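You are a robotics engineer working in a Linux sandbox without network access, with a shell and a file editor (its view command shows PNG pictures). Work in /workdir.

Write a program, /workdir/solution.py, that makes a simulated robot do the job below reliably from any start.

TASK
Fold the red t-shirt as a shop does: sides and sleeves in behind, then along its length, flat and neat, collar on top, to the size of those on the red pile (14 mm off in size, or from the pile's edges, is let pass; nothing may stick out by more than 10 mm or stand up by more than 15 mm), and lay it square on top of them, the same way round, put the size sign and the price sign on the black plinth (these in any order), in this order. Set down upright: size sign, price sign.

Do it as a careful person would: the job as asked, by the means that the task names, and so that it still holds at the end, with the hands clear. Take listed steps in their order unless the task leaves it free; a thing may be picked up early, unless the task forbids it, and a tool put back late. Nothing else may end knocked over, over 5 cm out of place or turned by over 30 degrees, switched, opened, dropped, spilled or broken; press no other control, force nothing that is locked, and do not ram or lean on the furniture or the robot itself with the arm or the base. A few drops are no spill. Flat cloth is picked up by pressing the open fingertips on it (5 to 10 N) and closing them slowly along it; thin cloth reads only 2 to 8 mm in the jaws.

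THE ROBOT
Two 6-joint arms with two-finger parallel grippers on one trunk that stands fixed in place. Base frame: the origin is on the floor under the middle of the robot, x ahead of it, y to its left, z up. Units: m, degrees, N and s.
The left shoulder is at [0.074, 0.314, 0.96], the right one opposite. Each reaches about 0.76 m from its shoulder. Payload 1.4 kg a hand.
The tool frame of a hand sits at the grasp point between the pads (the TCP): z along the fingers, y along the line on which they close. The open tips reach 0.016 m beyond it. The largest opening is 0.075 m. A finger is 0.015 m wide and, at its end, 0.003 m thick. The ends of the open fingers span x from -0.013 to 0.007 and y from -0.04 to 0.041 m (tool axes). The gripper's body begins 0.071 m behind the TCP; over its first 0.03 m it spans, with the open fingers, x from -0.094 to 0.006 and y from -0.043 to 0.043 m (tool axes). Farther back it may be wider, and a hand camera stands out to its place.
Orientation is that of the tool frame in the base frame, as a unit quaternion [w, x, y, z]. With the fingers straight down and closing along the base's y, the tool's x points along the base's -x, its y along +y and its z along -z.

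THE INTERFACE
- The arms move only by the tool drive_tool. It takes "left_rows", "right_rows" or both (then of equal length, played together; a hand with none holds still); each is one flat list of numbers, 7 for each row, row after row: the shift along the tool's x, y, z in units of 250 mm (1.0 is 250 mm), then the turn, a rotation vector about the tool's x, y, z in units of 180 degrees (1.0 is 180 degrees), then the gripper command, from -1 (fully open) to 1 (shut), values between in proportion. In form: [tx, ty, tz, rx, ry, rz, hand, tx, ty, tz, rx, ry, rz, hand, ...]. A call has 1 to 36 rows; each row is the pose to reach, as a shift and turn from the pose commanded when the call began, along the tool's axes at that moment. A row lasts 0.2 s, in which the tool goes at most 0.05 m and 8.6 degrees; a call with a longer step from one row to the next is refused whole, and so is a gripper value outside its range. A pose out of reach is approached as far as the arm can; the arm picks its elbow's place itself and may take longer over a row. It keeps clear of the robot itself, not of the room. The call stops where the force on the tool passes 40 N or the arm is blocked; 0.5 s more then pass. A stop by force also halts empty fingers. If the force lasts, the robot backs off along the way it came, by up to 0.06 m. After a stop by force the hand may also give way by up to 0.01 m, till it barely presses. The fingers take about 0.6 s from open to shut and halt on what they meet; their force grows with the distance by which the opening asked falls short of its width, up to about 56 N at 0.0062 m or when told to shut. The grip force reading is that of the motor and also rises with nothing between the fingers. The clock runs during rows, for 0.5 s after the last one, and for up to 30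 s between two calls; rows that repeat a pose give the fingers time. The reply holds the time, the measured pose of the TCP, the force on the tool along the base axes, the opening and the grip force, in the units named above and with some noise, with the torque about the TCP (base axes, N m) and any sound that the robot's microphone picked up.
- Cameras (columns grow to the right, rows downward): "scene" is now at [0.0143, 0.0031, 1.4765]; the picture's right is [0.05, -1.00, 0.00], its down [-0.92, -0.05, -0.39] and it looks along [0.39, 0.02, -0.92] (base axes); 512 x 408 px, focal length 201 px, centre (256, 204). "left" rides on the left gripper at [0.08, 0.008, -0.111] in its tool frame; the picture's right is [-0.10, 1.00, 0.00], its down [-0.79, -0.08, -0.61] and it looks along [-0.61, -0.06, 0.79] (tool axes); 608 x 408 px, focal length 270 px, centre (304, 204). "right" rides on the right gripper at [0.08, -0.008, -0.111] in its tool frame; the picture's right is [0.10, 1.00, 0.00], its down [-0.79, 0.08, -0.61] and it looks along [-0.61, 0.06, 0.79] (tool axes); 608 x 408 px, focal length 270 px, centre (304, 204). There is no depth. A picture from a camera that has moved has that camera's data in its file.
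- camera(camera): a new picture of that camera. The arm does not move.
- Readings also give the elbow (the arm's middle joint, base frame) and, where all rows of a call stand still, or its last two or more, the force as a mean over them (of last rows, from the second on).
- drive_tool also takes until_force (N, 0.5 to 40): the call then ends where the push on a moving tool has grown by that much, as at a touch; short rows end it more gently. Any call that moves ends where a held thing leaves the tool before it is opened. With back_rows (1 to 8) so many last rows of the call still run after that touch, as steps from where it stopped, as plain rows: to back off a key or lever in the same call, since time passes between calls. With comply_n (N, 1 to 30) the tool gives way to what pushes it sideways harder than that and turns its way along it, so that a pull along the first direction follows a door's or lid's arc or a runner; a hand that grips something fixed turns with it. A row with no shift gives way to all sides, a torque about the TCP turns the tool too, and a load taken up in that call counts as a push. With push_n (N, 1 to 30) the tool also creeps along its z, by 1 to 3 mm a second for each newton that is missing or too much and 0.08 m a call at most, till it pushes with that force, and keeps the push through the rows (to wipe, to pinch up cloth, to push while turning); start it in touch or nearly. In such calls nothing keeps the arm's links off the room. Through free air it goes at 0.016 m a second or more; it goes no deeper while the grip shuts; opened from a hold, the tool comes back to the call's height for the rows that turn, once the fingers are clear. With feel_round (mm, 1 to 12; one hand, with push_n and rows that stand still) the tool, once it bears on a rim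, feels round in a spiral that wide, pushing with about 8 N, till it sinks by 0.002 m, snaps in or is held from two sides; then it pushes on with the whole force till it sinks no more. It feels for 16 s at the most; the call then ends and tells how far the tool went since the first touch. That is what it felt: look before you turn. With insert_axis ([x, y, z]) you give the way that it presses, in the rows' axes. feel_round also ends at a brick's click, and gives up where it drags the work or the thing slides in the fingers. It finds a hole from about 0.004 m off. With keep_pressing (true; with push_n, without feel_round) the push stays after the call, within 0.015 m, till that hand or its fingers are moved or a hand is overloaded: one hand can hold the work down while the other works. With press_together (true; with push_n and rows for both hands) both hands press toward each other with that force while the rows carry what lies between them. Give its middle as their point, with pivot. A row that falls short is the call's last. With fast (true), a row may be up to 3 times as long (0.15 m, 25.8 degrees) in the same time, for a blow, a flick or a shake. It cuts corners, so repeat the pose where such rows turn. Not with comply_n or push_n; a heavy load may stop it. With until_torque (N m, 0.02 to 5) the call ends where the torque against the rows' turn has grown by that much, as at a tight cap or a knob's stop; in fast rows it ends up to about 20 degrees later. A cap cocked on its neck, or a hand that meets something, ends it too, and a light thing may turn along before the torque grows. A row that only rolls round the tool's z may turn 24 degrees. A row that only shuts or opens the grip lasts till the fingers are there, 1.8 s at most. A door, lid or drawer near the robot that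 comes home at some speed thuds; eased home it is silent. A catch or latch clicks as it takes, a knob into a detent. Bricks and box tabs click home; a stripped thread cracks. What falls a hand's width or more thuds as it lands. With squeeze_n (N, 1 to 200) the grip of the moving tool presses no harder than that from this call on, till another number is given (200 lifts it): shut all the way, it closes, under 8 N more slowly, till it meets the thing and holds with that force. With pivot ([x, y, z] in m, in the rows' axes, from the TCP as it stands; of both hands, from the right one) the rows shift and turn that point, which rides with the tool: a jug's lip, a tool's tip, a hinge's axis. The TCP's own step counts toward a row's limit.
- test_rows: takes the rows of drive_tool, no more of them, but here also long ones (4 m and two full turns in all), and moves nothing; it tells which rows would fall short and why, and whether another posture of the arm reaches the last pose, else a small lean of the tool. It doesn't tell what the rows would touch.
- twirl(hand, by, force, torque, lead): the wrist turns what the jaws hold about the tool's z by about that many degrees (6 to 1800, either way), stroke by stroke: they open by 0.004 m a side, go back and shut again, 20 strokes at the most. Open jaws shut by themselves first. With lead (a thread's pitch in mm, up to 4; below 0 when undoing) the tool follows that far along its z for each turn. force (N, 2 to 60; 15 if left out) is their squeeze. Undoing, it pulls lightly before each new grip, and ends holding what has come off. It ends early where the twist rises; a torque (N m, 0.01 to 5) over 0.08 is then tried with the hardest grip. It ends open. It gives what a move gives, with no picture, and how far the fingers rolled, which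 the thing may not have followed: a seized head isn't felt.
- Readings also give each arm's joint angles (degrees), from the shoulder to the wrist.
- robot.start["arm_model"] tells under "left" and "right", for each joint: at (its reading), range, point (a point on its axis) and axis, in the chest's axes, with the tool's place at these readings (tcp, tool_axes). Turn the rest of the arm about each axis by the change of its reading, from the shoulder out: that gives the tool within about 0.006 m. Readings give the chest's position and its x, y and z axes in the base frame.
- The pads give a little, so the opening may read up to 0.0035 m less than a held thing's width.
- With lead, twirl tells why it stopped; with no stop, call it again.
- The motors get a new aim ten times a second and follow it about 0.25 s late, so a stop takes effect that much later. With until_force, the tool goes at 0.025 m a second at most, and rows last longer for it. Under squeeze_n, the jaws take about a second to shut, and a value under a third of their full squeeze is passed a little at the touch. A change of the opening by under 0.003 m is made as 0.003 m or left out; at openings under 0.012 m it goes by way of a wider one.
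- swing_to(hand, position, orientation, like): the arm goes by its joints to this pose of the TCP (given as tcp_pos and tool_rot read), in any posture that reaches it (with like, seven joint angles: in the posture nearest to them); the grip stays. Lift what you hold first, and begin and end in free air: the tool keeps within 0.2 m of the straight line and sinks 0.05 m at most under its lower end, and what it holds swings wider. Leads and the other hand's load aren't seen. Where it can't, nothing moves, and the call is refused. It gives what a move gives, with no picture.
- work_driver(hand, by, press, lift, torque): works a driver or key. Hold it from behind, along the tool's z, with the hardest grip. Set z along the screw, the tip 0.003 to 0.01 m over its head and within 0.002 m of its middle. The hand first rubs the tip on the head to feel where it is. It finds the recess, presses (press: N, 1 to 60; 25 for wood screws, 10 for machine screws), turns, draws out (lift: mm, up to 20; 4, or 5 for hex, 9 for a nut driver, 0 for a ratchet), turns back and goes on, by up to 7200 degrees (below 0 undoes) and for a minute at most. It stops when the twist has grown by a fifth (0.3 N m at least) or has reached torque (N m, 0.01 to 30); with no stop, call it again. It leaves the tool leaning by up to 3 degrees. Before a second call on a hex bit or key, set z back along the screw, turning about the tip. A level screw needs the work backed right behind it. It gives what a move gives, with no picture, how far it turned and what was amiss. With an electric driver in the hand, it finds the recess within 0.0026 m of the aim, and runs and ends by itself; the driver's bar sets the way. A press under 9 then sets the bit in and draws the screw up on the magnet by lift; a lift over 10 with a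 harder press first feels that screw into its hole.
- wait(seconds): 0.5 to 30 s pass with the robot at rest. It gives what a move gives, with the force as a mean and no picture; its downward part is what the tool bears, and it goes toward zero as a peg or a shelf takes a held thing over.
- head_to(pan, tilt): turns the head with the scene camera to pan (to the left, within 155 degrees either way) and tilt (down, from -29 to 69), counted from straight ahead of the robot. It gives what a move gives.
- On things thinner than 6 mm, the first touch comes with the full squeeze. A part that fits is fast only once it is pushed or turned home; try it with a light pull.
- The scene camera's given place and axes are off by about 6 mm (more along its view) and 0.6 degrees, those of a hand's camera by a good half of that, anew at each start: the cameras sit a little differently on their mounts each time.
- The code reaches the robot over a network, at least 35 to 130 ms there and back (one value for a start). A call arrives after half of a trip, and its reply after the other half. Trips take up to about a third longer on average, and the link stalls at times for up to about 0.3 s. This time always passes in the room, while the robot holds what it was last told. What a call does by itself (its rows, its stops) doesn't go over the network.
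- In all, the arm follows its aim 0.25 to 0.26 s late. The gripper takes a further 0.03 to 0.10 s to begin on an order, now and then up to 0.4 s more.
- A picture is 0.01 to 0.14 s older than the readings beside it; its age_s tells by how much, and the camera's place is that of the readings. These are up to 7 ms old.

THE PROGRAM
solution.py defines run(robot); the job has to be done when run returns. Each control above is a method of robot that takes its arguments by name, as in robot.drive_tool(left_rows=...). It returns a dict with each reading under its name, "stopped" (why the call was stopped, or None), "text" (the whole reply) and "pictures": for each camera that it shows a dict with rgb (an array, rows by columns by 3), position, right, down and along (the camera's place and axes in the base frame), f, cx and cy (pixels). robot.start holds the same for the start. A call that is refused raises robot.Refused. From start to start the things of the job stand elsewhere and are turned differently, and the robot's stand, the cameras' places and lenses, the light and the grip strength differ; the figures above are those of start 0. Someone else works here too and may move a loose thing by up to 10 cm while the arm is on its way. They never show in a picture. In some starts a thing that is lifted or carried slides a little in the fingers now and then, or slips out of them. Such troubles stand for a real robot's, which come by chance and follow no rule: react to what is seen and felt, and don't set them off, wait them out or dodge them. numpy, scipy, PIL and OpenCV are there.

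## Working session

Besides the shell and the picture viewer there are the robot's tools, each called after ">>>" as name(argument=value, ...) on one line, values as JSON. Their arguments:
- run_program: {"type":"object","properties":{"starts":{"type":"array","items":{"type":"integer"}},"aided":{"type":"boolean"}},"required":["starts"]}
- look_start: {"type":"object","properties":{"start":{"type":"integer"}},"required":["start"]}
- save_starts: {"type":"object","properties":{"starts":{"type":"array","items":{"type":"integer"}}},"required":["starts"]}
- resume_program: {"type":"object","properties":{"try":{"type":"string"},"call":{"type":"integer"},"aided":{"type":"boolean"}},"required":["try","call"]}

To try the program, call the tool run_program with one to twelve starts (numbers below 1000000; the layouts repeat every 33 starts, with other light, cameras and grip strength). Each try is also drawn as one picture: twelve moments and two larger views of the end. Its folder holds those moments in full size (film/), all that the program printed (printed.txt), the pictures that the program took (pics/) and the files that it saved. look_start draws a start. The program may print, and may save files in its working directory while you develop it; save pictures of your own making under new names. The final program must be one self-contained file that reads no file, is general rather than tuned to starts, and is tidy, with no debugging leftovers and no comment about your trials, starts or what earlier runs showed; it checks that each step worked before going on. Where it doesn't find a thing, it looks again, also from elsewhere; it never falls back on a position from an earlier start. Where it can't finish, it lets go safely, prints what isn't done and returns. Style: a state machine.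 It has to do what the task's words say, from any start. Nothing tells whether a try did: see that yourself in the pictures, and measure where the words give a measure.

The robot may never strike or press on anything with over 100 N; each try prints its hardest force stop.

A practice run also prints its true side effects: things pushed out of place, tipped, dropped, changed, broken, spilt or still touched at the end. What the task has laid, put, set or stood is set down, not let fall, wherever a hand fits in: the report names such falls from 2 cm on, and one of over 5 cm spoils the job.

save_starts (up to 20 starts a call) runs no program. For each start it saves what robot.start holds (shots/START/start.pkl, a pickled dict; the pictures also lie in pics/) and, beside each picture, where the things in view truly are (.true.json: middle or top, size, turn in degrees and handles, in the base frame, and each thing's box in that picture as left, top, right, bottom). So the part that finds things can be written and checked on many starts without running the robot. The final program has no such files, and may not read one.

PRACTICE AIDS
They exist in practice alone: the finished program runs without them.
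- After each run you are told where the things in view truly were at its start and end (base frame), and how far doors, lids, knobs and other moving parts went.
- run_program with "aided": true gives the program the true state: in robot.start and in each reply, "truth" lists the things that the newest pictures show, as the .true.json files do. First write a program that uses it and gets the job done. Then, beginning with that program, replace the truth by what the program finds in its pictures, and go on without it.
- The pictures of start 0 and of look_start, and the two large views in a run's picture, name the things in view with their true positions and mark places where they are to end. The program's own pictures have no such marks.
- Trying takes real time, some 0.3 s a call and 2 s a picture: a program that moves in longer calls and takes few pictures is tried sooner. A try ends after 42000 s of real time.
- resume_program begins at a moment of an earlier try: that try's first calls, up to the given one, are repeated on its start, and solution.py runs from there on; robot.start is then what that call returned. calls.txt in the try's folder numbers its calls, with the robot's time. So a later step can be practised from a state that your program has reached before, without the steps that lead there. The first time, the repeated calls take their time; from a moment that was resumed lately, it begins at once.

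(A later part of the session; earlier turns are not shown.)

```bash
cd /workdir && cat src/a_geom.py src/b_view.py src/b_view2.py
```

```text
"""Folds the red t-shirt, lays it on the red pile and stands the two signs on the black plinth."""

import copy
import itertools

import cv2
import numpy as np
from scipy import ndimage, optimize, spatial
from scipy.spatial.transform import Rotation

# ---------------------------------------------------------------- geometry

HANDS = ("left", "right")
SIGN = {"left": 1, "right": -1}
UP = np.array([0.0, 0.0, 1.0])
TABLE = 0.74  # height of the table top in the calibrated frame
TIP = np.array([0.003, 0.0, 0.016])  # middle of the fingertips, tool frame
FULL_OPEN = 0.075
HAND_CAMERA = np.array([0.08, 0.0, -0.111])
HAND_BULK = np.array([*itertools.product((-0.094, -0.044, 0.006), (-0.055, 0, 0.055), (-0.071, -0.1)),
                      *itertools.product((0.055, 0.08, 0.105), (-0.025, 0, 0.025), (-0.086, -0.111, -0.136))])
UPPER_ARM, FOREARM, WRIST, HAND, FINGER_OFFSET = 0.264, 0.2522, 0.074, 0.1663, 0.044
ELBOW_OFFSET = 13.76
JOINT_RANGES = (147, 117, 174, 88, 87, 118)
SAFE_RANGES = (140, 112, 168, 81, 75, 113)  # these leave room for what the calibration adds


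class Failed(Exception):
    """A step did not work."""


def vec(*values):
    return np.array(values, float)


def unit(v):
    return v / np.linalg.norm(v)


def wrap(angle, period=360):
    return (angle + period / 2) % period - period / 2


def bearing(v):
    return np.degrees(np.arctan2(v[1], v[0]))


def turn(axis, degrees):
    return Rotation.from_euler(axis, degrees, degrees=True).as_matrix()


def exp_turn(rotvec):
    return Rotation.from_rotvec(rotvec).as_matrix()


def log_turn(matrix):
    return Rotation.from_matrix(matrix).as_rotvec()


def attitude(yaw, tilt=0.0, side=0.0):
    """Fingers down and closing across the heading `yaw`, leaning ahead by `tilt` and to the left by `side`."""
    return turn("z", yaw) @ turn("y", -tilt) @ turn("x", side) @ np.diag([-1.0, 1.0, -1.0])


class Frame:
    """A place and a heading on the table: u runs along the heading, v to its left."""

    def __init__(self, origin, yaw):
        self.origin = vec(origin[0], origin[1], TABLE)
        self.yaw = yaw
        self.axes = turn("z", yaw)

    def at(self, u, v, z=0.0):
        return self.origin + self.axes @ vec(u, v, z)

    def local(self, points):
        return (np.asarray(points)[..., :2] - self.origin[:2]) @ self.axes[:2, :2]

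    def world(self, points):
        return np.asarray(points) @ self.axes[:2, :2].T + self.origin[:2]

    def moved(self, u, v, yaw=0.0):
        return Frame(self.at(u, v), self.yaw + yaw)

    def towards(self, other, share):
        return Frame(self.origin + (other.origin - self.origin) * share, self.yaw + (other.yaw - self.yaw) * share)

    def distance(self, other):
        return np.linalg.norm(other.origin - self.origin)

    def way_to(self, other):
        """The frames from this one to the other, in small steps."""
        count = int(max(self.distance(other) / 0.02, abs(other.yaw - self.yaw) / 6)) + 2
        return [self.towards(other, share) for share in np.linspace(0, 1, count)]


def arm_base(hand):
    return vec(0.06, 0.3 * SIGN[hand], 0.9602)


class Posture:
    """The arm's elbow-up posture for a pose of the TCP."""

    def __init__(self, hand, pos, rot):
        self.pos, self.rot, self.base = pos, rot, arm_base(hand)
        fingers = rot[:, 2]
        self.cuff = pos - HAND * fingers - FINGER_OFFSET * rot[:, 0]
        swing = bearing(self.cuff - self.base)
        out, self.across, _ = turn("z", swing).T
        pitch = np.arctan2(fingers[2], fingers @ out)
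        link = out * np.cos(pitch) + UP * np.sin(pitch)
        self.wrist = self.cuff - WRIST * link
        self.shoulder = self.base + 0.02 * out
        ahead, above = (self.wrist - self.shoulder) @ out, self.wrist[2] - self.shoulder[2]
        span = np.hypot(ahead, above)
        bend = np.arccos(np.clip((span**2 - UPPER_ARM**2 - FOREARM**2) / (2 * UPPER_ARM * FOREARM), -1, 1))
        rise = np.arctan2(above, ahead) + np.arctan2(FOREARM * np.sin(bend), UPPER_ARM + FOREARM * np.cos(bend))
        self.elbow = self.shoulder + UPPER_ARM * (out * np.cos(rise) + UP * np.sin(rise))
        self.pivot = np.cross(self.across, link)
        roll = np.arctan2(rot[:, 0] @ np.cross(fingers, self.pivot), rot[:, 0] @ self.pivot)
        sway = np.arcsin(np.clip(fingers @ self.across, -1, 1))
        lean, fold = 90 - np.degrees(rise), np.degrees(bend) + ELBOW_OFFSET
        self.joints = vec(swing, lean, fold, 90 - lean - fold - np.degrees(pitch), np.degrees(sway), np.degrees(roll))
        self.slack = UPPER_ARM + FOREARM - span

    def reachable(self, slack, ranges=SAFE_RANGES):
        return self.slack >= slack and bool(np.all(np.abs(self.joints) <= ranges))

    def error_model(self):
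        """How the true pose (shift, turn) follows from joint offsets, sag under gravity and a shift of the base."""
        axes = np.array([UP, self.across, self.across, self.across, -self.pivot, self.rot[:, 2]])
        points = np.array([self.base, self.shoulder, self.elbow, self.wrist, self.cuff, self.cuff])
        jacobian = np.vstack([np.cross(axes, self.pos - points).T, axes.T])
        centres = [(self.shoulder + self.elbow) / 2, (self.elbow + self.wrist) / 2, (self.wrist + self.cuff) / 2,
                   self.cuff + 0.06 * self.rot[:, 2]]
        masses = (1.3, 1.0, 0.45, 1.1)
        load = [sum(m * axes[j] @ np.cross(c - points[j], -9.8 * UP) for c, m in zip(centres[j - 1:], masses[j - 1:]))
                for j in range(1, 5)]
        return np.hstack([jacobian, jacobian[:, 1:5] * load / (10, 5, 1, 0.3), np.eye(6)[:, :3]])


def forward(hand, joints):
    """The pose of the TCP for the joint angles of a Posture."""
    swing, lean, fold, pitch, sway, roll = joints
    rot = turn("z", swing)
    pos = arm_base(hand) + 0.02 * rot[:, 0]
    for angle, length in ((lean, UPPER_ARM), (fold - ELBOW_OFFSET, FOREARM), (pitch + ELBOW_OFFSET, WRIST)):
        rot = rot @ turn("y", angle)
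        pos = pos + length * rot[:, 2]
    rot = rot @ turn("x", -sway) @ turn("z", roll)
    return pos + rot @ vec(FINGER_OFFSET, 0, HAND), rot


def reachable(hand, tip, rot, slack):
    return Posture(hand, tip - rot @ TIP, rot).reachable(slack)


def lean_to_reach(hand, tip, rot, axis=None, most=50, slack=0.014):
    """`rot` leaned as little as needed to reach `tip`: about `axis`, or else straight away from the shoulder."""
    away = np.cross(unit((tip - arm_base(hand)) * (1, 1, 0)), UP)
    axis = away if axis is None else axis * np.sign(axis @ away)
    for angle in np.radians(np.arange(0, most + 0.1, 0.5)):
        leaned = exp_turn(axis * angle) @ rot
        if reachable(hand, tip, leaned, slack):
            return leaned
    raise Failed(f"the {hand} hand can't reach {np.round(tip, 2)}")


def least_tilt(hand, tip, yaw, slack=0.016):
    for tilt in range(48):
        if reachable(hand, tip, attitude(yaw, tilt), slack):
            return tilt
    raise Failed(f"the {hand} hand can't reach {np.round(tip, 2)}")


def mirrored(half, other_half=None):
    """A closed outline from its left half, which is given in millimetres."""
    return np.vstack([half, np.multiply(half if other_half is None else other_half, (1, -1))[::-1]]) / 1000


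def hull(points):
    return points[spatial.ConvexHull(points).vertices[::-1]]


def inside(points, polygon):
    """How deep the points lie within a convex polygon whose corners run clockwise."""
    sides = np.roll(polygon, -1, 0) - polygon
    normals = sides[:, ::-1] * (1, -1) / np.linalg.norm(sides, axis=1, keepdims=True)
    return (points[..., :2] @ normals.T - (polygon * normals).sum(1)).min(-1)


def gap(one, other):
    """The room between two convex polygons, below zero where they overlap."""
    return -inside(np.zeros(2), hull((one[:, None] - other).reshape(-1, 2)))


class Block:
    """A thing that stands on the table, or `base` over it."""

    def __init__(self, frame, polygon, top, base=0.0):
        self.frame, self.top, self.base = frame, top, base
        self.outline = hull(frame.world(polygon))


def keeps_clear(tip, rot, opening, blocks):
    """Whether the hand's body and camera are clear of the table, and they and the fingers clear of the blocks."""
    fingers = [(x, y * (opening / 2 + thickness), z) for z, back, thickness in ((0.016, 0, 0.006), (-0.01, -0.02, 0.012),
               (-0.04, -0.042, 0.022)) for x in (back, 0.008) for y in (-1, 1)]
    points = tip + (np.vstack([HAND_BULK, fingers]) - TIP) @ rot.T
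    return points[:len(HAND_BULK), 2].min() > TABLE + 0.008 and not any(
        ((inside(points, block.outline) > -0.006) & (points[:, 2] < TABLE + block.top + 0.006)).any() for block in blocks)


def polygon_offsets(points, polygon):
    """Each point's signed offset from the nearest side of a polygon, that side's normal, and the distance."""
    sides = np.roll(polygon, -1, 0) - polygon
    rel = points[:, None] - polygon
    rel = rel - np.clip((rel * sides).sum(-1) / (sides**2).sum(-1), 0, 1)[..., None] * sides
    nearest = np.linalg.norm(rel, axis=-1).argmin(1)
    rel = rel[np.arange(len(points)), nearest]
    normals = (sides[:, ::-1] * (-1, 1) / np.linalg.norm(sides, axis=1, keepdims=True))[nearest]
    return (rel * normals).sum(1), normals, np.linalg.norm(rel, axis=1)


# ---------------------------------------------------------------- pictures

class View:
    """A picture and the pose of its camera."""

    def __init__(self, picture):
        self.rgb = np.ascontiguousarray(picture["rgb"])
        self.origin = np.array(picture["position"], float)
        axes = np.column_stack([picture["right"], picture["down"], picture["along"]])
        self.axes = Rotation.from_matrix(axes).as_matrix()
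        self.focal = picture["f"]
        self.centre = vec(picture["cx"], picture["cy"]) - 0.5

    def corrected(self, mount, error=np.zeros(6), about=np.zeros(3)):
        """The view with its carrier moved by `error` about a point, and the camera moved by `mount` on it."""
        view = copy.copy(self)
        twist = exp_turn(error[3:])
        axes = twist @ self.axes
        view.origin = about + error[:3] + twist @ (self.origin - about) + axes @ mount[:3]
        view.axes = axes @ exp_turn(mount[3:])
        return view

    def without(self, frame, polygon, top):
        """The view with a thing on the table blacked out."""
        view = copy.copy(self)
        view.rgb = self.rgb.copy()
        for height in np.linspace(0, top, 5):
            outline = np.round(self.project(np.array([frame.at(*p, height) for p in polygon]))).astype(np.int32)
            cv2.fillPoly(view.rgb, [outline], 0)
            cv2.polylines(view.rgb, [outline], True, 0, 3)
        return view

    def project(self, points):
        local = (points - self.origin) @ self.axes
        return self.centre + self.focal * local[..., :2] / np.maximum(local[..., 2:], 1e-6)

    def rays(self, pixels):
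        plane = (np.asarray(pixels, float) - self.centre) / self.focal
        return np.concatenate([plane, np.ones_like(plane[..., :1])], -1) @ self.axes.T

    def lift(self, pixels, height):
        """The points at `height` over the table that the pixels show."""
        rays = self.rays(pixels)
        return self.origin + rays * (TABLE + height - self.origin[2]) / np.minimum(rays[..., 2:], -1e-3)

    def pixels(self):
        return np.moveaxis(np.indices(self.rgb.shape[:2])[::-1], 0, -1)

    def ground(self, height):
        return self.lift(self.pixels(), height)

    def sample(self, image, points):
        pixels = self.project(points).astype(np.float32)
        return cv2.remap(image, pixels[..., 0], pixels[..., 1], cv2.INTER_LINEAR)

    def redness(self):
        rgb = self.rgb.astype(np.float32)
        return (rgb[..., 0] - rgb[..., 1]) / (rgb[..., 0] + rgb[..., 1] + 10)

    def red_mask(self):
        """Red cloth; the yellow sign is told from it by its lack of blue."""
        rgb = cv2.GaussianBlur(self.rgb, (0, 0), 0.7).astype(np.float32)
        red, green, blue = np.moveaxis(rgb, -1, 0)
        return ((red - green) / (red + green + 10) > 0.25) & (green - blue < red - green)

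    def cloth_edges(self):
        """The border between red cloth and the bare table, to a fraction of a pixel."""
        redness, mask = self.redness(), self.red_mask()
        contours = cv2.findContours(mask.astype(np.uint8), cv2.RETR_EXTERNAL, cv2.CHAIN_APPROX_NONE)[0]
        pixels = np.vstack([np.zeros((0, 2), int)] + [c[:, 0] for c in contours if len(c) > 60])
        smooth = cv2.GaussianBlur(redness, (0, 0), 1.2)
        inward = np.column_stack([cv2.Sobel(smooth, cv2.CV_32F, *d)[pixels[:, 1], pixels[:, 0]]
                                  for d in ((1, 0), (0, 1))])
        inward /= np.linalg.norm(inward, axis=1, keepdims=True) + 1e-9
        line = (pixels[:, None] + np.arange(-5, 5.1, 0.25)[:, None] * inward[:, None]).T[::-1]
        profile = ndimage.map_coordinates(redness, line, order=1, cval=np.nan)
        bright = ndimage.map_coordinates(self.rgb[..., 0].astype(np.float32), line, order=1)
        low, high = profile[:6].mean(0), profile[-6:].mean(0)
        shift = 5.125 - 0.25 * np.clip((profile - low) / (high - low + 1e-6), 0, 1).sum(0)
        good = (high - low > 0.2) & (np.abs(shift) < 2.5) & (bright[:6].mean(0) > 0.8 * bright[-6:].mean(0))
        return (pixels + shift[:, None] * inward)[good]


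def table_grid(step, height, xs=(0.1, 0.9), ys=(-0.8, 0.8)):
    x, y = np.meshgrid(np.arange(*xs, step), np.arange(*ys, step), indexing="ij")
    return np.stack([x, y, np.full_like(x, TABLE + height)], -1)


# Outlines of the t-shirt. They begin at the hem, whose middle is the origin; u runs to the collar.
COLLAR = [(344.4, 54.5), (354.5, 45.7), (345.8, 29.5), (342, 16), (341, 1)]
OPEN_SIDE = [(0, 134.6), (205.6, 133.8), (191, 170), (265, 214), (275, 200), (296.3, 162), (318.3, 114.5)] + COLLAR
FOLDED_SIDE = [(0, 70), (100, 74), (270, 75), (334, 74)] + COLLAR
SHIRT, HALF_FOLDED, STRIP = mirrored(OPEN_SIDE), mirrored(FOLDED_SIDE, OPEN_SIDE), mirrored(FOLDED_SIDE)
HEM_CORNER, _, CUFF_LOW, CUFF_TOP, _, _, SHOULDER = SHIRT[:7]
CLOTH, FOLD_EDGE = 0.002, 0.005  # how high the outermost line of a flat edge and of a fold lies


def off_cuffs(local):
    return (np.abs(local[:, 1]) < 0.165) | (local[:, 0] > 0.264)


def off_lower_sides(local):
    return (local[:, 0] > 0.15) | (np.abs(local[:, 1]) < 0.04)


def fit_outline(points, frame, polygon, keep=None, scales=(0.01, 0.005, 0.002, 0.002)):
    """Moves `frame` till its polygon lies on the points; also gives how many of them lie on it."""
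    for scale in np.repeat(scales, 3):
        local = frame.local(points)
        offset, normal, distance = polygon_offsets(local, polygon)
        weight = (distance < 5 * scale) / (1 + (offset / scale) ** 2) * (keep(local) if keep else 1)
        rows = np.column_stack([normal, normal[:, 1] * local[:, 0] - normal[:, 0] * local[:, 1]])
        step = np.linalg.solve(rows.T @ (rows * weight[:, None]) + np.diag([0.1, 0.1, 0.001]),
                               rows.T @ (weight * offset))
        frame = frame.moved(step[0], step[1], np.degrees(step[2]))
    return frame, int((distance < 0.004).sum())


def match_outline(view, mask, polygon, height, yaws):
    """Where on the table the polygon covers the mask best, and how well."""
    step = 0.005
    middle = (polygon.min(0) + polygon.max(0)) / 2
    half = int(np.linalg.norm(polygon - middle, axis=1).max() / step) + 6
    grid = table_grid(step, height, xs=(0.0, 1.0))
    seen = view.sample(mask.astype(np.float32), grid)
    best = (0.0, None)
    for yaw in yaws:
        shape = np.zeros((2 * half + 1,) * 2, np.uint8)
        corners = Frame((0, 0), yaw).world(polygon - middle) / step + half
        cv2.fillPoly(shape, [np.round(corners[:, ::-1]).astype(np.int32)], 1)
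        kernel = 2.0 * shape - cv2.dilate(shape, np.ones((7, 7)))
        score = cv2.filter2D(seen, -1, kernel.astype(np.float32) / shape.sum(), borderType=cv2.BORDER_CONSTANT)
        if score.max() > best[0]:
            best = (score.max(), Frame(grid[np.unravel_index(score.argmax(), score.shape)], yaw).moved(*-middle))
    return best


def find_open_shirt(view):
    """The frame of the open shirt: origin in the middle of the hem, heading to the collar."""
    score, frame = match_outline(view, view.red_mask(), SHIRT, CLOTH, range(-45, 46, 3))
    if score < 0.75:
        raise Failed("no open red t-shirt in view")
    return fit_outline(view.lift(view.cloth_edges(), CLOTH), frame, SHIRT, off_cuffs)[0]


# Outlines, around their middles, of the pile and of the t-shirt when it is folded into a package.
WIDTH, LENGTH = 0.163, 0.178
PILE = mirrored([(-90, 55), (-81, 68), (-35, 76), (35, 77), (57, 74), (68, 57), (78, 41), (70, 22)])
PACKAGE = mirrored([(-89, 75), (-40, 80), (20, 78), (70, 70), (78, 44)])
PILE_TOP, PACKAGE_TOP, STACK_TOP = 0.04, 0.024, 0.06


def red_blobs(view):
    """Masks of the red things on the table that are about as large as a folded shirt."""
    labels, count = ndimage.label(ndimage.binary_fill_holes(view.red_mask()))
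    seen = view.sample(labels.astype(np.float32), table_grid(0.005, 0.02))
    return [labels == k for k in range(1, count + 1) if 0.5 < (seen == k).sum() * 0.005**2 / (WIDTH * LENGTH) < 1.7]


def block_edges(view, frame, polygon, top):
    """The border of a rounded block; on the sides that face the camera it is the foot, on the others the top."""
    pixels = view.cloth_edges()
    local = frame.local(view.lift(pixels, top / 2))
    _, normals, distance = polygon_offsets(local, polygon)
    facing = ((frame.local(view.origin) - local) * normals).sum(1) > 0
    return view.lift(pixels, np.where(facing, 0.008, top - 0.008)[:, None])[distance < 0.03]


def print_place(view, frame, top):
    """How far ahead of a folded shirt's middle its print lies: below zero if the collar is ahead."""
    red = view.red_mask()
    local = frame.local(view.ground(top)[ndimage.binary_fill_holes(red) & ~red])
    ahead = local[np.abs(local).max(1, initial=0) < LENGTH / 2, 0]
    return ahead.mean() if len(ahead) > 20 else np.inf


def find_block(view, polygon, top, near=None):
    """The frame of a folded shirt or a pile with its collar ahead, the one nearest to `near`."""
    found, yaws = [], (near.yaw if near else 0) + np.arange(-42, 43, 3)
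    for blob in red_blobs(view):
        score, frame = match_outline(view, blob, polygon * 1.05, top / 2, yaws)
        if score > 0.6 and print_place(view, frame, top) < (0.04 if near else 0):
            found.append((score, frame))
    if not found:
        raise Failed("no folded red t-shirt in view")
    frame = max(found, key=lambda match: match[0] if near is None else -match[1].distance(near))[1]
    for _ in range(2):
        frame = fit_outline(block_edges(view, frame, polygon, top), frame, polygon, scales=(0.008, 0.004))[0]
    return frame


SIGN_SIZE = vec(0.052, 0.026, 0.042)
SIGN_NAMES = ("size sign", "price sign")  # the white one and the yellow one
CORNERS = np.array([(-1, 1), (1, 1), (1, -1), (-1, -1)])
SIGN_FOOT = CORNERS * SIGN_SIZE[:2] / 2
PLINTH, PLINTH_TOP = CORNERS * (0.035, 0.092), 0.015
MID_TABLE = CORNERS * (0.22, 0.5) + (0.55, 0)


def tints(view, table):
    """How blue, how warm and how light each pixel is, next to the wood of the table."""
    rgb = cv2.GaussianBlur(view.rgb.astype(np.float32), (0, 0), 0.6) + 4
    wood = (inside(view.ground(0), table) > 0) & ~view.red_mask()
    if wood.sum() < 2000:
        raise Failed("the table is not in view")
    wood &= rgb[..., 1] > 0.6 * np.percentile(rgb[wood, 1], 90)
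    return [tint / np.median(tint[wood]) for tint in (rgb[..., 2] / rgb[..., 1], rgb[..., 0] / rgb[..., 1], rgb[..., 1])]


def find_table(view):
    """The outline of the table top, a little inside its edges."""
    blue, warm, light = tints(view, MID_TABLE)
    wood = (np.abs(blue - 1) < 0.07) & (np.abs(warm - 1) < 0.05) & (light > 0.5)
    labels, count = ndimage.label(ndimage.binary_opening(wood, np.ones((5, 5))))
    if not count:
        raise Failed("the table is not in view")
    top = ndimage.binary_erosion(labels == np.bincount(labels[labels > 0]).argmax())
    return hull(cv2.boxPoints(cv2.minAreaRect(view.ground(0)[top, :2].astype(np.float32))).astype(float))


def find_plinth(view, table):
    dark = (tints(view, table)[2] < 0.45) & ~view.red_mask() & (inside(view.ground(0), table) > 0)
    score, frame = match_outline(view, dark, PLINTH, PLINTH_TOP / 2, range(-30, 31, 3))
    if score < 0.6:
        raise Failed("the black plinth is not in view")
    return frame


def sign_block(frame, base=0.0):
    return Block(frame, SIGN_FOOT, base + SIGN_SIZE[2], base)


def fit_sign(view, table, plinth, name, size):
    """The misfit and the place of the box of this size, on the table or on the plinth, that looks most like the sign."""
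    blue, _, light = tints(view, table)
    white = name == SIGN_NAMES[0]
    if white:
        cloth = ndimage.binary_dilation(ndimage.binary_fill_holes(view.red_mask()))
        wood = ((np.abs(blue - 1) < 0.08) & (light > 0.5) & ~cloth).astype(np.float32)
        gloss = (cv2.blur(blue * wood, (81, 81)) + 0.02) / (cv2.blur(wood, (81, 81)) + 0.02)
        strength = np.clip((blue - gloss - 0.02) / 0.14, 0, 1) * np.clip((light - 0.45) / 0.2, 0, 1) * ~cloth
    else:
        strength = np.clip((0.9 - blue) / 0.3, 0, 1) * np.clip((light - 0.3) / 0.2, 0, 1)
    strength *= inside(view.ground(0), table) > 0
    labels, _ = ndimage.label(ndimage.binary_opening(strength > 0.6, np.ones((3, 3))))
    places = view.ground(0.6 * size[2])

    def drawn(pose, base, pixels, seen):
        """The sign as it would look; the sides of the white one take on more or less of the tint of the wood."""
        frame = Frame(pose[:2], pose[2] * 1000)
        faces = [view.project(np.array([frame.at(*corner, base + z) for corner in CORNERS * size[:2] / 2]))
                 for z in (0, size[2])]
        blur = 2 * (pixels[0, 1, 0] - pixels[0, 0, 0])
        whole, lid = (np.clip(0.5 + inside(pixels, hull(p)) / blur, 0, 1) for p in (np.vstack(faces), faces[1]))
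        sides = whole - lid
        return lid + sides * (np.clip((sides * (seen - lid)).sum() / ((sides**2).sum() + 1), 0, 1) if white else 1)

    best = (0.25, None)
    for label, box in enumerate(ndimage.find_objects(labels), 1):
        blob = places[labels == label, :2]
        if not 0.025 < np.ptp(blob, axis=0).max() < 0.15:
            continue
        base = PLINTH_TOP * (inside(plinth.local(blob.mean(0)), PLINTH) > 0)
        margin = (box[0].stop - box[0].start + box[1].stop - box[1].start) // 5 + 2
        step = margin // 8 + 1
        window = tuple(slice(max(s.start - margin, 0), s.stop + margin, step) for s in box)
        pixels, seen = view.pixels()[window], cv2.blur(strength, (2 * step - 1,) * 2)[window]
        for yaw in (0, 0.06, 0.12):
            fit = optimize.least_squares(lambda pose: (drawn(pose, base, pixels, seen) - seen).ravel(),
                                         np.r_[blob.mean(0), yaw], x_scale=0.01, max_nfev=40)
            shape = drawn(fit.x, base, pixels, seen)
            misfit = 2 * fit.cost / (shape**2).sum().clip(1)
            if misfit < best[0] and shape[1:-1, 1:-1].sum() > 0.97 * shape.sum():
                best = (misfit, sign_block(Frame(fit.x[:2], wrap(fit.x[2] * 1000, 180)), base))
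    return best


def find_sign(view, table, plinth, name):
    """A sign; its frame is in its middle and heads along it."""
    sign = fit_sign(view, table, plinth, name, SIGN_SIZE)[1]
    if sign is None:
        raise Failed(f"the {name} is not in view, or not upright")
    return sign


def stands_upright(view, table, plinth, name):
    """Whether a close view shows the sign on its foot rather than on its end or its face."""
    upright, *tipped = (fit_sign(view, table, plinth, name, SIGN_SIZE[order])[0]
                        for order in ([0, 1, 2], [2, 1, 0], [0, 2, 1]))
    return upright < 1.6 * min(tipped) + 0.01
```

```bash
cd /workdir && cat src/c_cal.py src/d_arms.py
```

```text
# ---------------------------------------------------------------- calibration

ARM_MEAN = np.r_[0, -0.02, 0.005, 0, 0, 0, 0.014, 0.004, 0.008, 0.003, 0, 0, 0]
ARM_SPREAD = np.r_[0.012, 0.012, 0.012, 0.04, 0.04, 0.06, 0.006, 0.005, 0.005, 0.003, 0.003, 0.003, 0.006]
MOUNT_SPREAD = np.r_[0.004, 0.004, 0.006, 0.006, 0.006, 0.006]
FINGER_ENDS = np.array([(0.006, -0.039, 0.0155), (0.006, 0.039, 0.0155)])


def mount_model(view, about):
    """How a camera's shift and turn on its mount move the view, as a shift of `about` and a turn."""
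    return np.block([[view.axes, np.cross(view.axes.T, about - view.origin).T], [np.zeros((3, 3)), view.axes]])


def survey_poses(hand, shirt, count):
    """Poses from which the hand's camera sees the shirt, chosen to show the arm's errors best."""
    rng = np.random.default_rng(0)
    candidates = []
    for _ in range(1500):
        rot = attitude(rng.uniform(-130, 130), rng.uniform(-15, 45), rng.uniform(-30, 30))
        aim = shirt.at(rng.uniform(0.08, 0.22), rng.uniform(-0.06, 0.06))
        pos = aim - rot @ (vec(-0.35, 0, 0.94) * rng.uniform(0.2, 0.34) + HAND_CAMERA)
        posture = Posture(hand, pos, rot)
        if posture.reachable(0.02) and pos[2] > TABLE + 0.12 and min(pos[0], posture.cuff[0]) > 0.24:
            candidates.append((posture, posture.error_model() / vec(2, 2, 2, 8, 8, 8)[:, None] * 1000))
    if len(candidates) < count:
        raise Failed(f"the {hand} hand can't get a view of the t-shirt")
    known, chosen = np.diag(ARM_SPREAD**-2), []
    for _ in range(count):
        gains = [np.linalg.slogdet(known + model.T @ model)[1] for _, model in candidates]
        posture, model = candidates.pop(int(np.argmax(gains)))
        known += model.T @ model
        chosen.append(posture)
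    return sorted(chosen, key=lambda posture: posture.joints[5] * -SIGN[hand])


def find_finger_ends(views, expected):
    """The pixels of the open fingers' ends: the top of what stays dark in all the views."""
    still = np.percentile([view.rgb.max(-1) for view in views], 85, axis=0)
    found = []
    for column, row in np.round(expected).astype(int):
        patch = still[row - 30:row + 40, column - 25:column + 26]
        labels, _ = ndimage.label(patch < (patch.min() + np.median(patch[:10])) / 2)
        rows, columns = np.nonzero(labels == np.bincount(labels[labels > 0]).argmax())
        found.append((column - 25 + columns[rows <= rows.min() + 1].mean(), row - 30 + rows.min() - 0.5))
    return np.array(found)


class Calibration:
    """Where hands and cameras truly are, given the readings."""

    def __init__(self):
        self.arm = {hand: ARM_MEAN.copy() for hand in HANDS}
        self.mount = {camera: np.zeros(6) for camera in HANDS + ("scene",)}

    def error(self, hand, pos, rot):
        return Posture(hand, pos, rot).error_model() @ self.arm[hand]

    def to_true(self, hand, pos, rot):
        error = self.error(hand, pos, rot)
        return pos + error[:3], exp_turn(error[3:]) @ rot

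    def to_read(self, hand, pos, rot):
        read = pos, rot
        for _ in range(3):
            error = self.error(hand, *read)
            read = pos - error[:3], exp_turn(-error[3:]) @ rot
        return read

    def view(self, camera, view, pose):
        if camera == "scene":
            return view.corrected(self.mount[camera])
        return view.corrected(self.mount[camera], self.error(camera, *pose), pose[0])

    def fit(self, shots, shirt):
        """Adjusts all errors till every shot (camera, view, pose) shows the open shirt in one place.

        Gives the shirt's frame and the share of each shot's edge points that fit.
        """
        blocks = [self.arm["left"], self.mount["left"], self.arm["right"], self.mount["right"], self.mount["scene"]]
        columns = {"left": np.arange(19), "right": np.arange(19, 38), "scene": np.arange(38, 44)}
        mean = np.r_[ARM_MEAN, np.zeros(6), ARM_MEAN, np.zeros(12)]
        spread = np.r_[ARM_SPREAD, MOUNT_SPREAD, ARM_SPREAD, MOUNT_SPREAD, 0.015, 0.015, 0.02, 0.012, 0.012, 0.012]
        edges = [view.cloth_edges() for _, view, _ in shots]
        edges = [e[::len(e) // 250 + 1] for e in edges]
        fingers = {}
        for hand in HANDS:
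            own = [shot for shot in shots if shot[0] == hand]
            _, view, (pos, rot) = own[0]
            ends = pos + FINGER_ENDS @ rot.T
            fingers[hand] = view, ends, find_finger_ends([shot[1] for shot in own], view.project(ends))

        for scale in (20, 15, 10, 6, 4, 2, 1.5, 1, 0.7, 0.7, 0.7, 0.7):
            normal = np.diag(np.r_[spread**-2, 1, 1, 1])
            pull = np.r_[(mean - np.concatenate(blocks)) / spread**2, 0, 0, 0]
            shares = []
            for (camera, raw, pose), pixels in zip(shots, edges):
                view = self.view(camera, raw, pose)
                points = view.lift(pixels, CLOTH)
                local = shirt.local(points)
                offset, outward, distance = polygon_offsets(local, SHIRT)
                rays = points - view.origin
                slope = outward @ shirt.axes[:, :2].T
                slope[:, 2] = -(slope * rays).sum(1) / rays[:, 2]
                about = view.origin if pose is None else pose[0]
                model = mount_model(view, about)
                if pose is not None:
                    model = np.hstack([Posture(camera, *pose).error_model(), model])
                rows = np.zeros((len(points), 47))
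                rows[:, columns[camera]] = np.hstack([slope, np.cross(points - about, slope)]) @ model
                rows[:, 44:] = np.column_stack([-outward, outward[:, 0] * local[:, 1] - outward[:, 1] * local[:, 0]])
                per_metre = view.focal / (rays @ view.axes[:, 2]) / np.linalg.norm(slope, axis=1)
                near = (distance < 0.04) & off_cuffs(local)
                weight = 0.1 * near * per_metre**2 / (1 + (offset * per_metre / scale) ** 2)
                normal += rows.T @ (rows * weight[:, None])
                pull -= rows.T @ (weight * offset)
                shares.append((distance < 0.004).sum() / max(near.sum(), 30))
            for hand, (raw, ends, pixels) in fingers.items():
                miss = (raw.corrected(self.mount[hand]).project(ends) - pixels).ravel()
                rows = np.zeros((4, 47))
                for k, nudge in enumerate(np.eye(6) * 1e-4):
                    nudged = (raw.corrected(self.mount[hand] + nudge).project(ends) - pixels).ravel()
                    rows[:, columns[hand][13 + k]] = (nudged - miss) / 1e-4
                weight = 1 / (1 + (np.abs(miss).max() / (3 * scale + 3)) ** 2)
                normal += weight * rows.T @ rows
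                pull -= weight * rows.T @ miss
            step = np.linalg.solve(normal, pull)
            for block, change in zip(blocks, np.split(step, (13, 19, 32, 38, 44))):
                block += change
            shirt = shirt.moved(step[44], step[45], np.degrees(step[46]))
        return shirt, np.array(shares)


# ---------------------------------------------------------------- arms

ROW_SECONDS, ROW_SHIFT, ROW_TURN, MAX_ROWS = 0.2, 0.045, 7.5, 36
PARK = vec(65, 15, 85, 78, 0, 0)


class Arms:
    """Moves the fingertips in the calibrated frame."""

    def __init__(self, robot):
        self.robot = robot
        self.calibration = Calibration()
        self.reading = robot.wait(seconds=0.5)
        self.aim = {hand: self.read_pose(hand) for hand in HANDS}
        self.opening = {hand: self.width(hand) for hand in HANDS}

    def read_pose(self, hand):
        w, x, y, z = self.reading[hand + "_tool_rot"]
        return np.array(self.reading[hand + "_tcp_pos"], float), Rotation.from_quat([x, y, z, w]).as_matrix()

    def width(self, hand):
        return self.reading[hand + "_gripper_width"]

    def tip(self, hand, pose=None):
        """Where the fingertips are, and the tool's attitude."""
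        pos, rot = self.calibration.to_true(hand, *(pose or self.read_pose(hand)))
        return pos + rot @ TIP, rot

    def target(self, hand):
        """Where the fingertips were last sent."""
        return self.tip(hand, self.aim[hand])

    def shot(self, camera):
        view = View(self.robot.camera(camera=camera)["pictures"][camera])
        return camera, view, None if camera == "scene" else self.read_pose(camera)

    def look(self, camera):
        return self.calibration.view(*self.shot(camera))

    def turn_head(self, pan, tilt):
        self.reading = self.robot.head_to(pan=pan, tilt=tilt)

    def play(self, rows, **options):
        """Plays each hand's rows of (position, attitude, opening), given as the readings count them."""
        for first in range(0, len(next(iter(rows.values()))), MAX_ROWS):
            arguments = {}
            for hand, own in rows.items():
                part, (start, axes) = own[first:first + MAX_ROWS], self.aim[hand]
                arguments[hand + "_rows"] = np.concatenate(
                    [np.r_[(pos - start) @ axes / 0.25, log_turn(axes.T @ rot) / np.pi,
                           np.clip(1 - 2 * opening / FULL_OPEN, -1, 1)] for pos, rot, opening in part]).tolist()
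                self.aim[hand], self.opening[hand] = part[-1][:2], part[-1][2]
            self.reading = self.robot.drive_tool(**arguments, **options)
            if self.reading["stopped"] or not all(self.arrived(hand) for hand in rows):
                self.aim.update({hand: self.read_pose(hand) for hand in rows})
                return False
        return True

    def arrived(self, hand):
        """Whether the hand is near its aim, after some time to catch up."""
        for _ in range(3):
            (pos, rot), (aim, axes) = self.read_pose(hand), self.aim[hand]
            if np.linalg.norm(pos - aim) < 0.045 and np.linalg.norm(log_turn(rot.T @ axes)) < 0.25:
                return True
            self.reading = self.robot.wait(seconds=0.5)
        return False

    def follow(self, paths, opening=None, speed=0.15, **options):
        """Takes each hand's fingertips straight through poses of (tip, attitude); the opening changes on the way."""
        stations = {hand: [self.aim[hand]] + [self.calibration.to_read(hand, tip - rot @ TIP, rot) for tip, rot in path]
                    for hand, path in paths.items()}
        legs = {hand: [(pos, rot, to - pos, log_turn(rot.T @ to_rot)) for (pos, rot), (to, to_rot) in zip(own, own[1:])]
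                for hand, own in stations.items()}
        counts = np.ceil(np.max([[max(np.linalg.norm(shift) / min(speed * ROW_SECONDS, ROW_SHIFT),
                                      np.degrees(np.linalg.norm(twist)) / ROW_TURN, 1) for _, _, shift, twist in own]
                                 for own in legs.values()], axis=0))
        rows = {}
        for hand, own in legs.items():
            poses = [(pos + shift * f, rot @ exp_turn(twist * f))
                     for (pos, rot, shift, twist), count in zip(own, counts) for f in np.arange(1, count + 1) / count]
            first = self.opening[hand]
            openings = np.linspace(first, first if opening is None else opening, len(poses) + 1)[1:]
            rows[hand] = [(*pose, width) for pose, width in zip(poses, openings)]
        return self.play(rows, **options)

    def move(self, hand, tip, rot=None, **options):
        return self.follow({hand: [(tip, self.target(hand)[1] if rot is None else rot)]}, **options)

    def shift(self, steps, **options):
        """Moves each hand by its step, leaning it where the arm is too short."""
        paths = {}
        for hand, step in steps.items():
            tip, rot = self.target(hand)
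            tips = [tip + step * f for f in np.linspace(0, 1, int(np.linalg.norm(step) / 0.03) + 2)[1:]]
            paths[hand] = [(t, lean_to_reach(hand, t, rot)) for t in tips]
        longest = max(map(len, paths.values()))
        return self.follow({hand: path + path[-1:] * (longest - len(path)) for hand, path in paths.items()}, **options)

    def trim(self, hand, tip, within=0.0015, **options):
        """Takes out what the soft joints fall short of `tip`."""
        for _ in range(3):
            miss = tip - self.tip(hand)[0]
            if np.linalg.norm(miss) < within:
                break
            self.move(hand, self.target(hand)[0] + np.clip(miss, -0.006, 0.006), **options)

    def catch_up(self, hands):
        """Brings fingertips that trail on the table to their aim: goes beyond it by as much, and back."""
        paths = {}
        for hand in hands:
            aim, rot = self.target(hand)
            beyond = aim + np.clip(aim - self.tip(hand)[0], -0.025, 0.025) * (1, 1, 0)
            paths[hand] = [(beyond, lean_to_reach(hand, beyond, rot, slack=0.008))] * 3 + [(aim, rot)]
        return self.follow(paths, speed=0.07)

    def bear_down(self, hands, force):
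        """Presses on the table with about this force, which follows from how far the soft arm gives."""
        for _ in range(3):
            steps = {}
            for hand in hands:
                tip, aim = self.tip(hand)[0], self.target(hand)[0]
                stiffness = np.interp(np.linalg.norm((tip - arm_base(hand))[:2]), (0.35, 0.6), (2300, 900))
                steps[hand] = np.clip(tip[2] - aim[2] - force / stiffness, -0.005, 0.005)
            if max(map(abs, steps.values())) < 0.0015:
                break
            self.follow({hand: [(self.target(hand)[0] + step * UP, self.target(hand)[1])]
                         for hand, step in steps.items()})

    def grip(self, hands, opening, rows=1, **options):
        return self.play({hand: [(*self.aim[hand], opening)] * rows for hand in hands}, **options)

    def height(self, hand):
        return self.tip(hand)[0][2] - TABLE

    def rise(self, hands, height, **options):
        """Lifts the fingertips to `height` over the table."""
        return self.shift({hand: UP * max(height - self.height(hand), 0) for hand in hands}, **options)

    def swing(self, hand, joints, opening=None):
        """Goes to a posture by the joints, keeping above the things on the table."""
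        start = Posture(hand, *self.aim[hand]).joints
        ends = [self.aim[hand][0][2], forward(hand, joints)[0][2]]
        for count in range(2, 200):
            fractions = np.linspace(0, 1, count)
            poses = []
            for f in (fractions + 0.5 - 0.5 * np.cos(np.pi * fractions)) / 2:
                posture = start + (joints - start) * f
                while forward(hand, posture)[0][2] < min(min(ends) + 0.1 * np.sin(np.pi * f), TABLE + 0.16) - 0.002:
                    posture[1] -= 0.25
                poses.append(forward(hand, posture))
            if all(np.linalg.norm(a[0] - b[0]) < ROW_SHIFT and np.degrees(np.linalg.norm(log_turn(a[1].T @ b[1])))
                   < ROW_TURN for a, b in zip(poses, poses[1:])):
                break
        opening = self.opening[hand] if opening is None else opening
        if not self.play({hand: [(*pose, opening) for pose in poses[1:]]}):
            raise Failed(f"the {hand} arm was stopped on its way")

    def travel(self, hand, tip, rot, opening=None):
        posture = Posture(hand, *self.calibration.to_read(hand, tip - rot @ TIP, rot))
        if not posture.reachable(0.005, JOINT_RANGES):
            raise Failed(f"the {hand} hand can't reach {np.round(tip, 2)}")
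        self.swing(hand, posture.joints, opening)

    def park(self, hand):
        """Takes the hand aside. There it hangs free, so it shows whether the robot has the same aim as the program."""
        for _ in range(3):
            self.swing(hand, PARK * (SIGN[hand], 1, 1, 1, 1, 1))
            if np.linalg.norm(self.read_pose(hand)[0] - self.aim[hand][0]) < 0.008:
                break
            self.aim[hand] = self.read_pose(hand)
```

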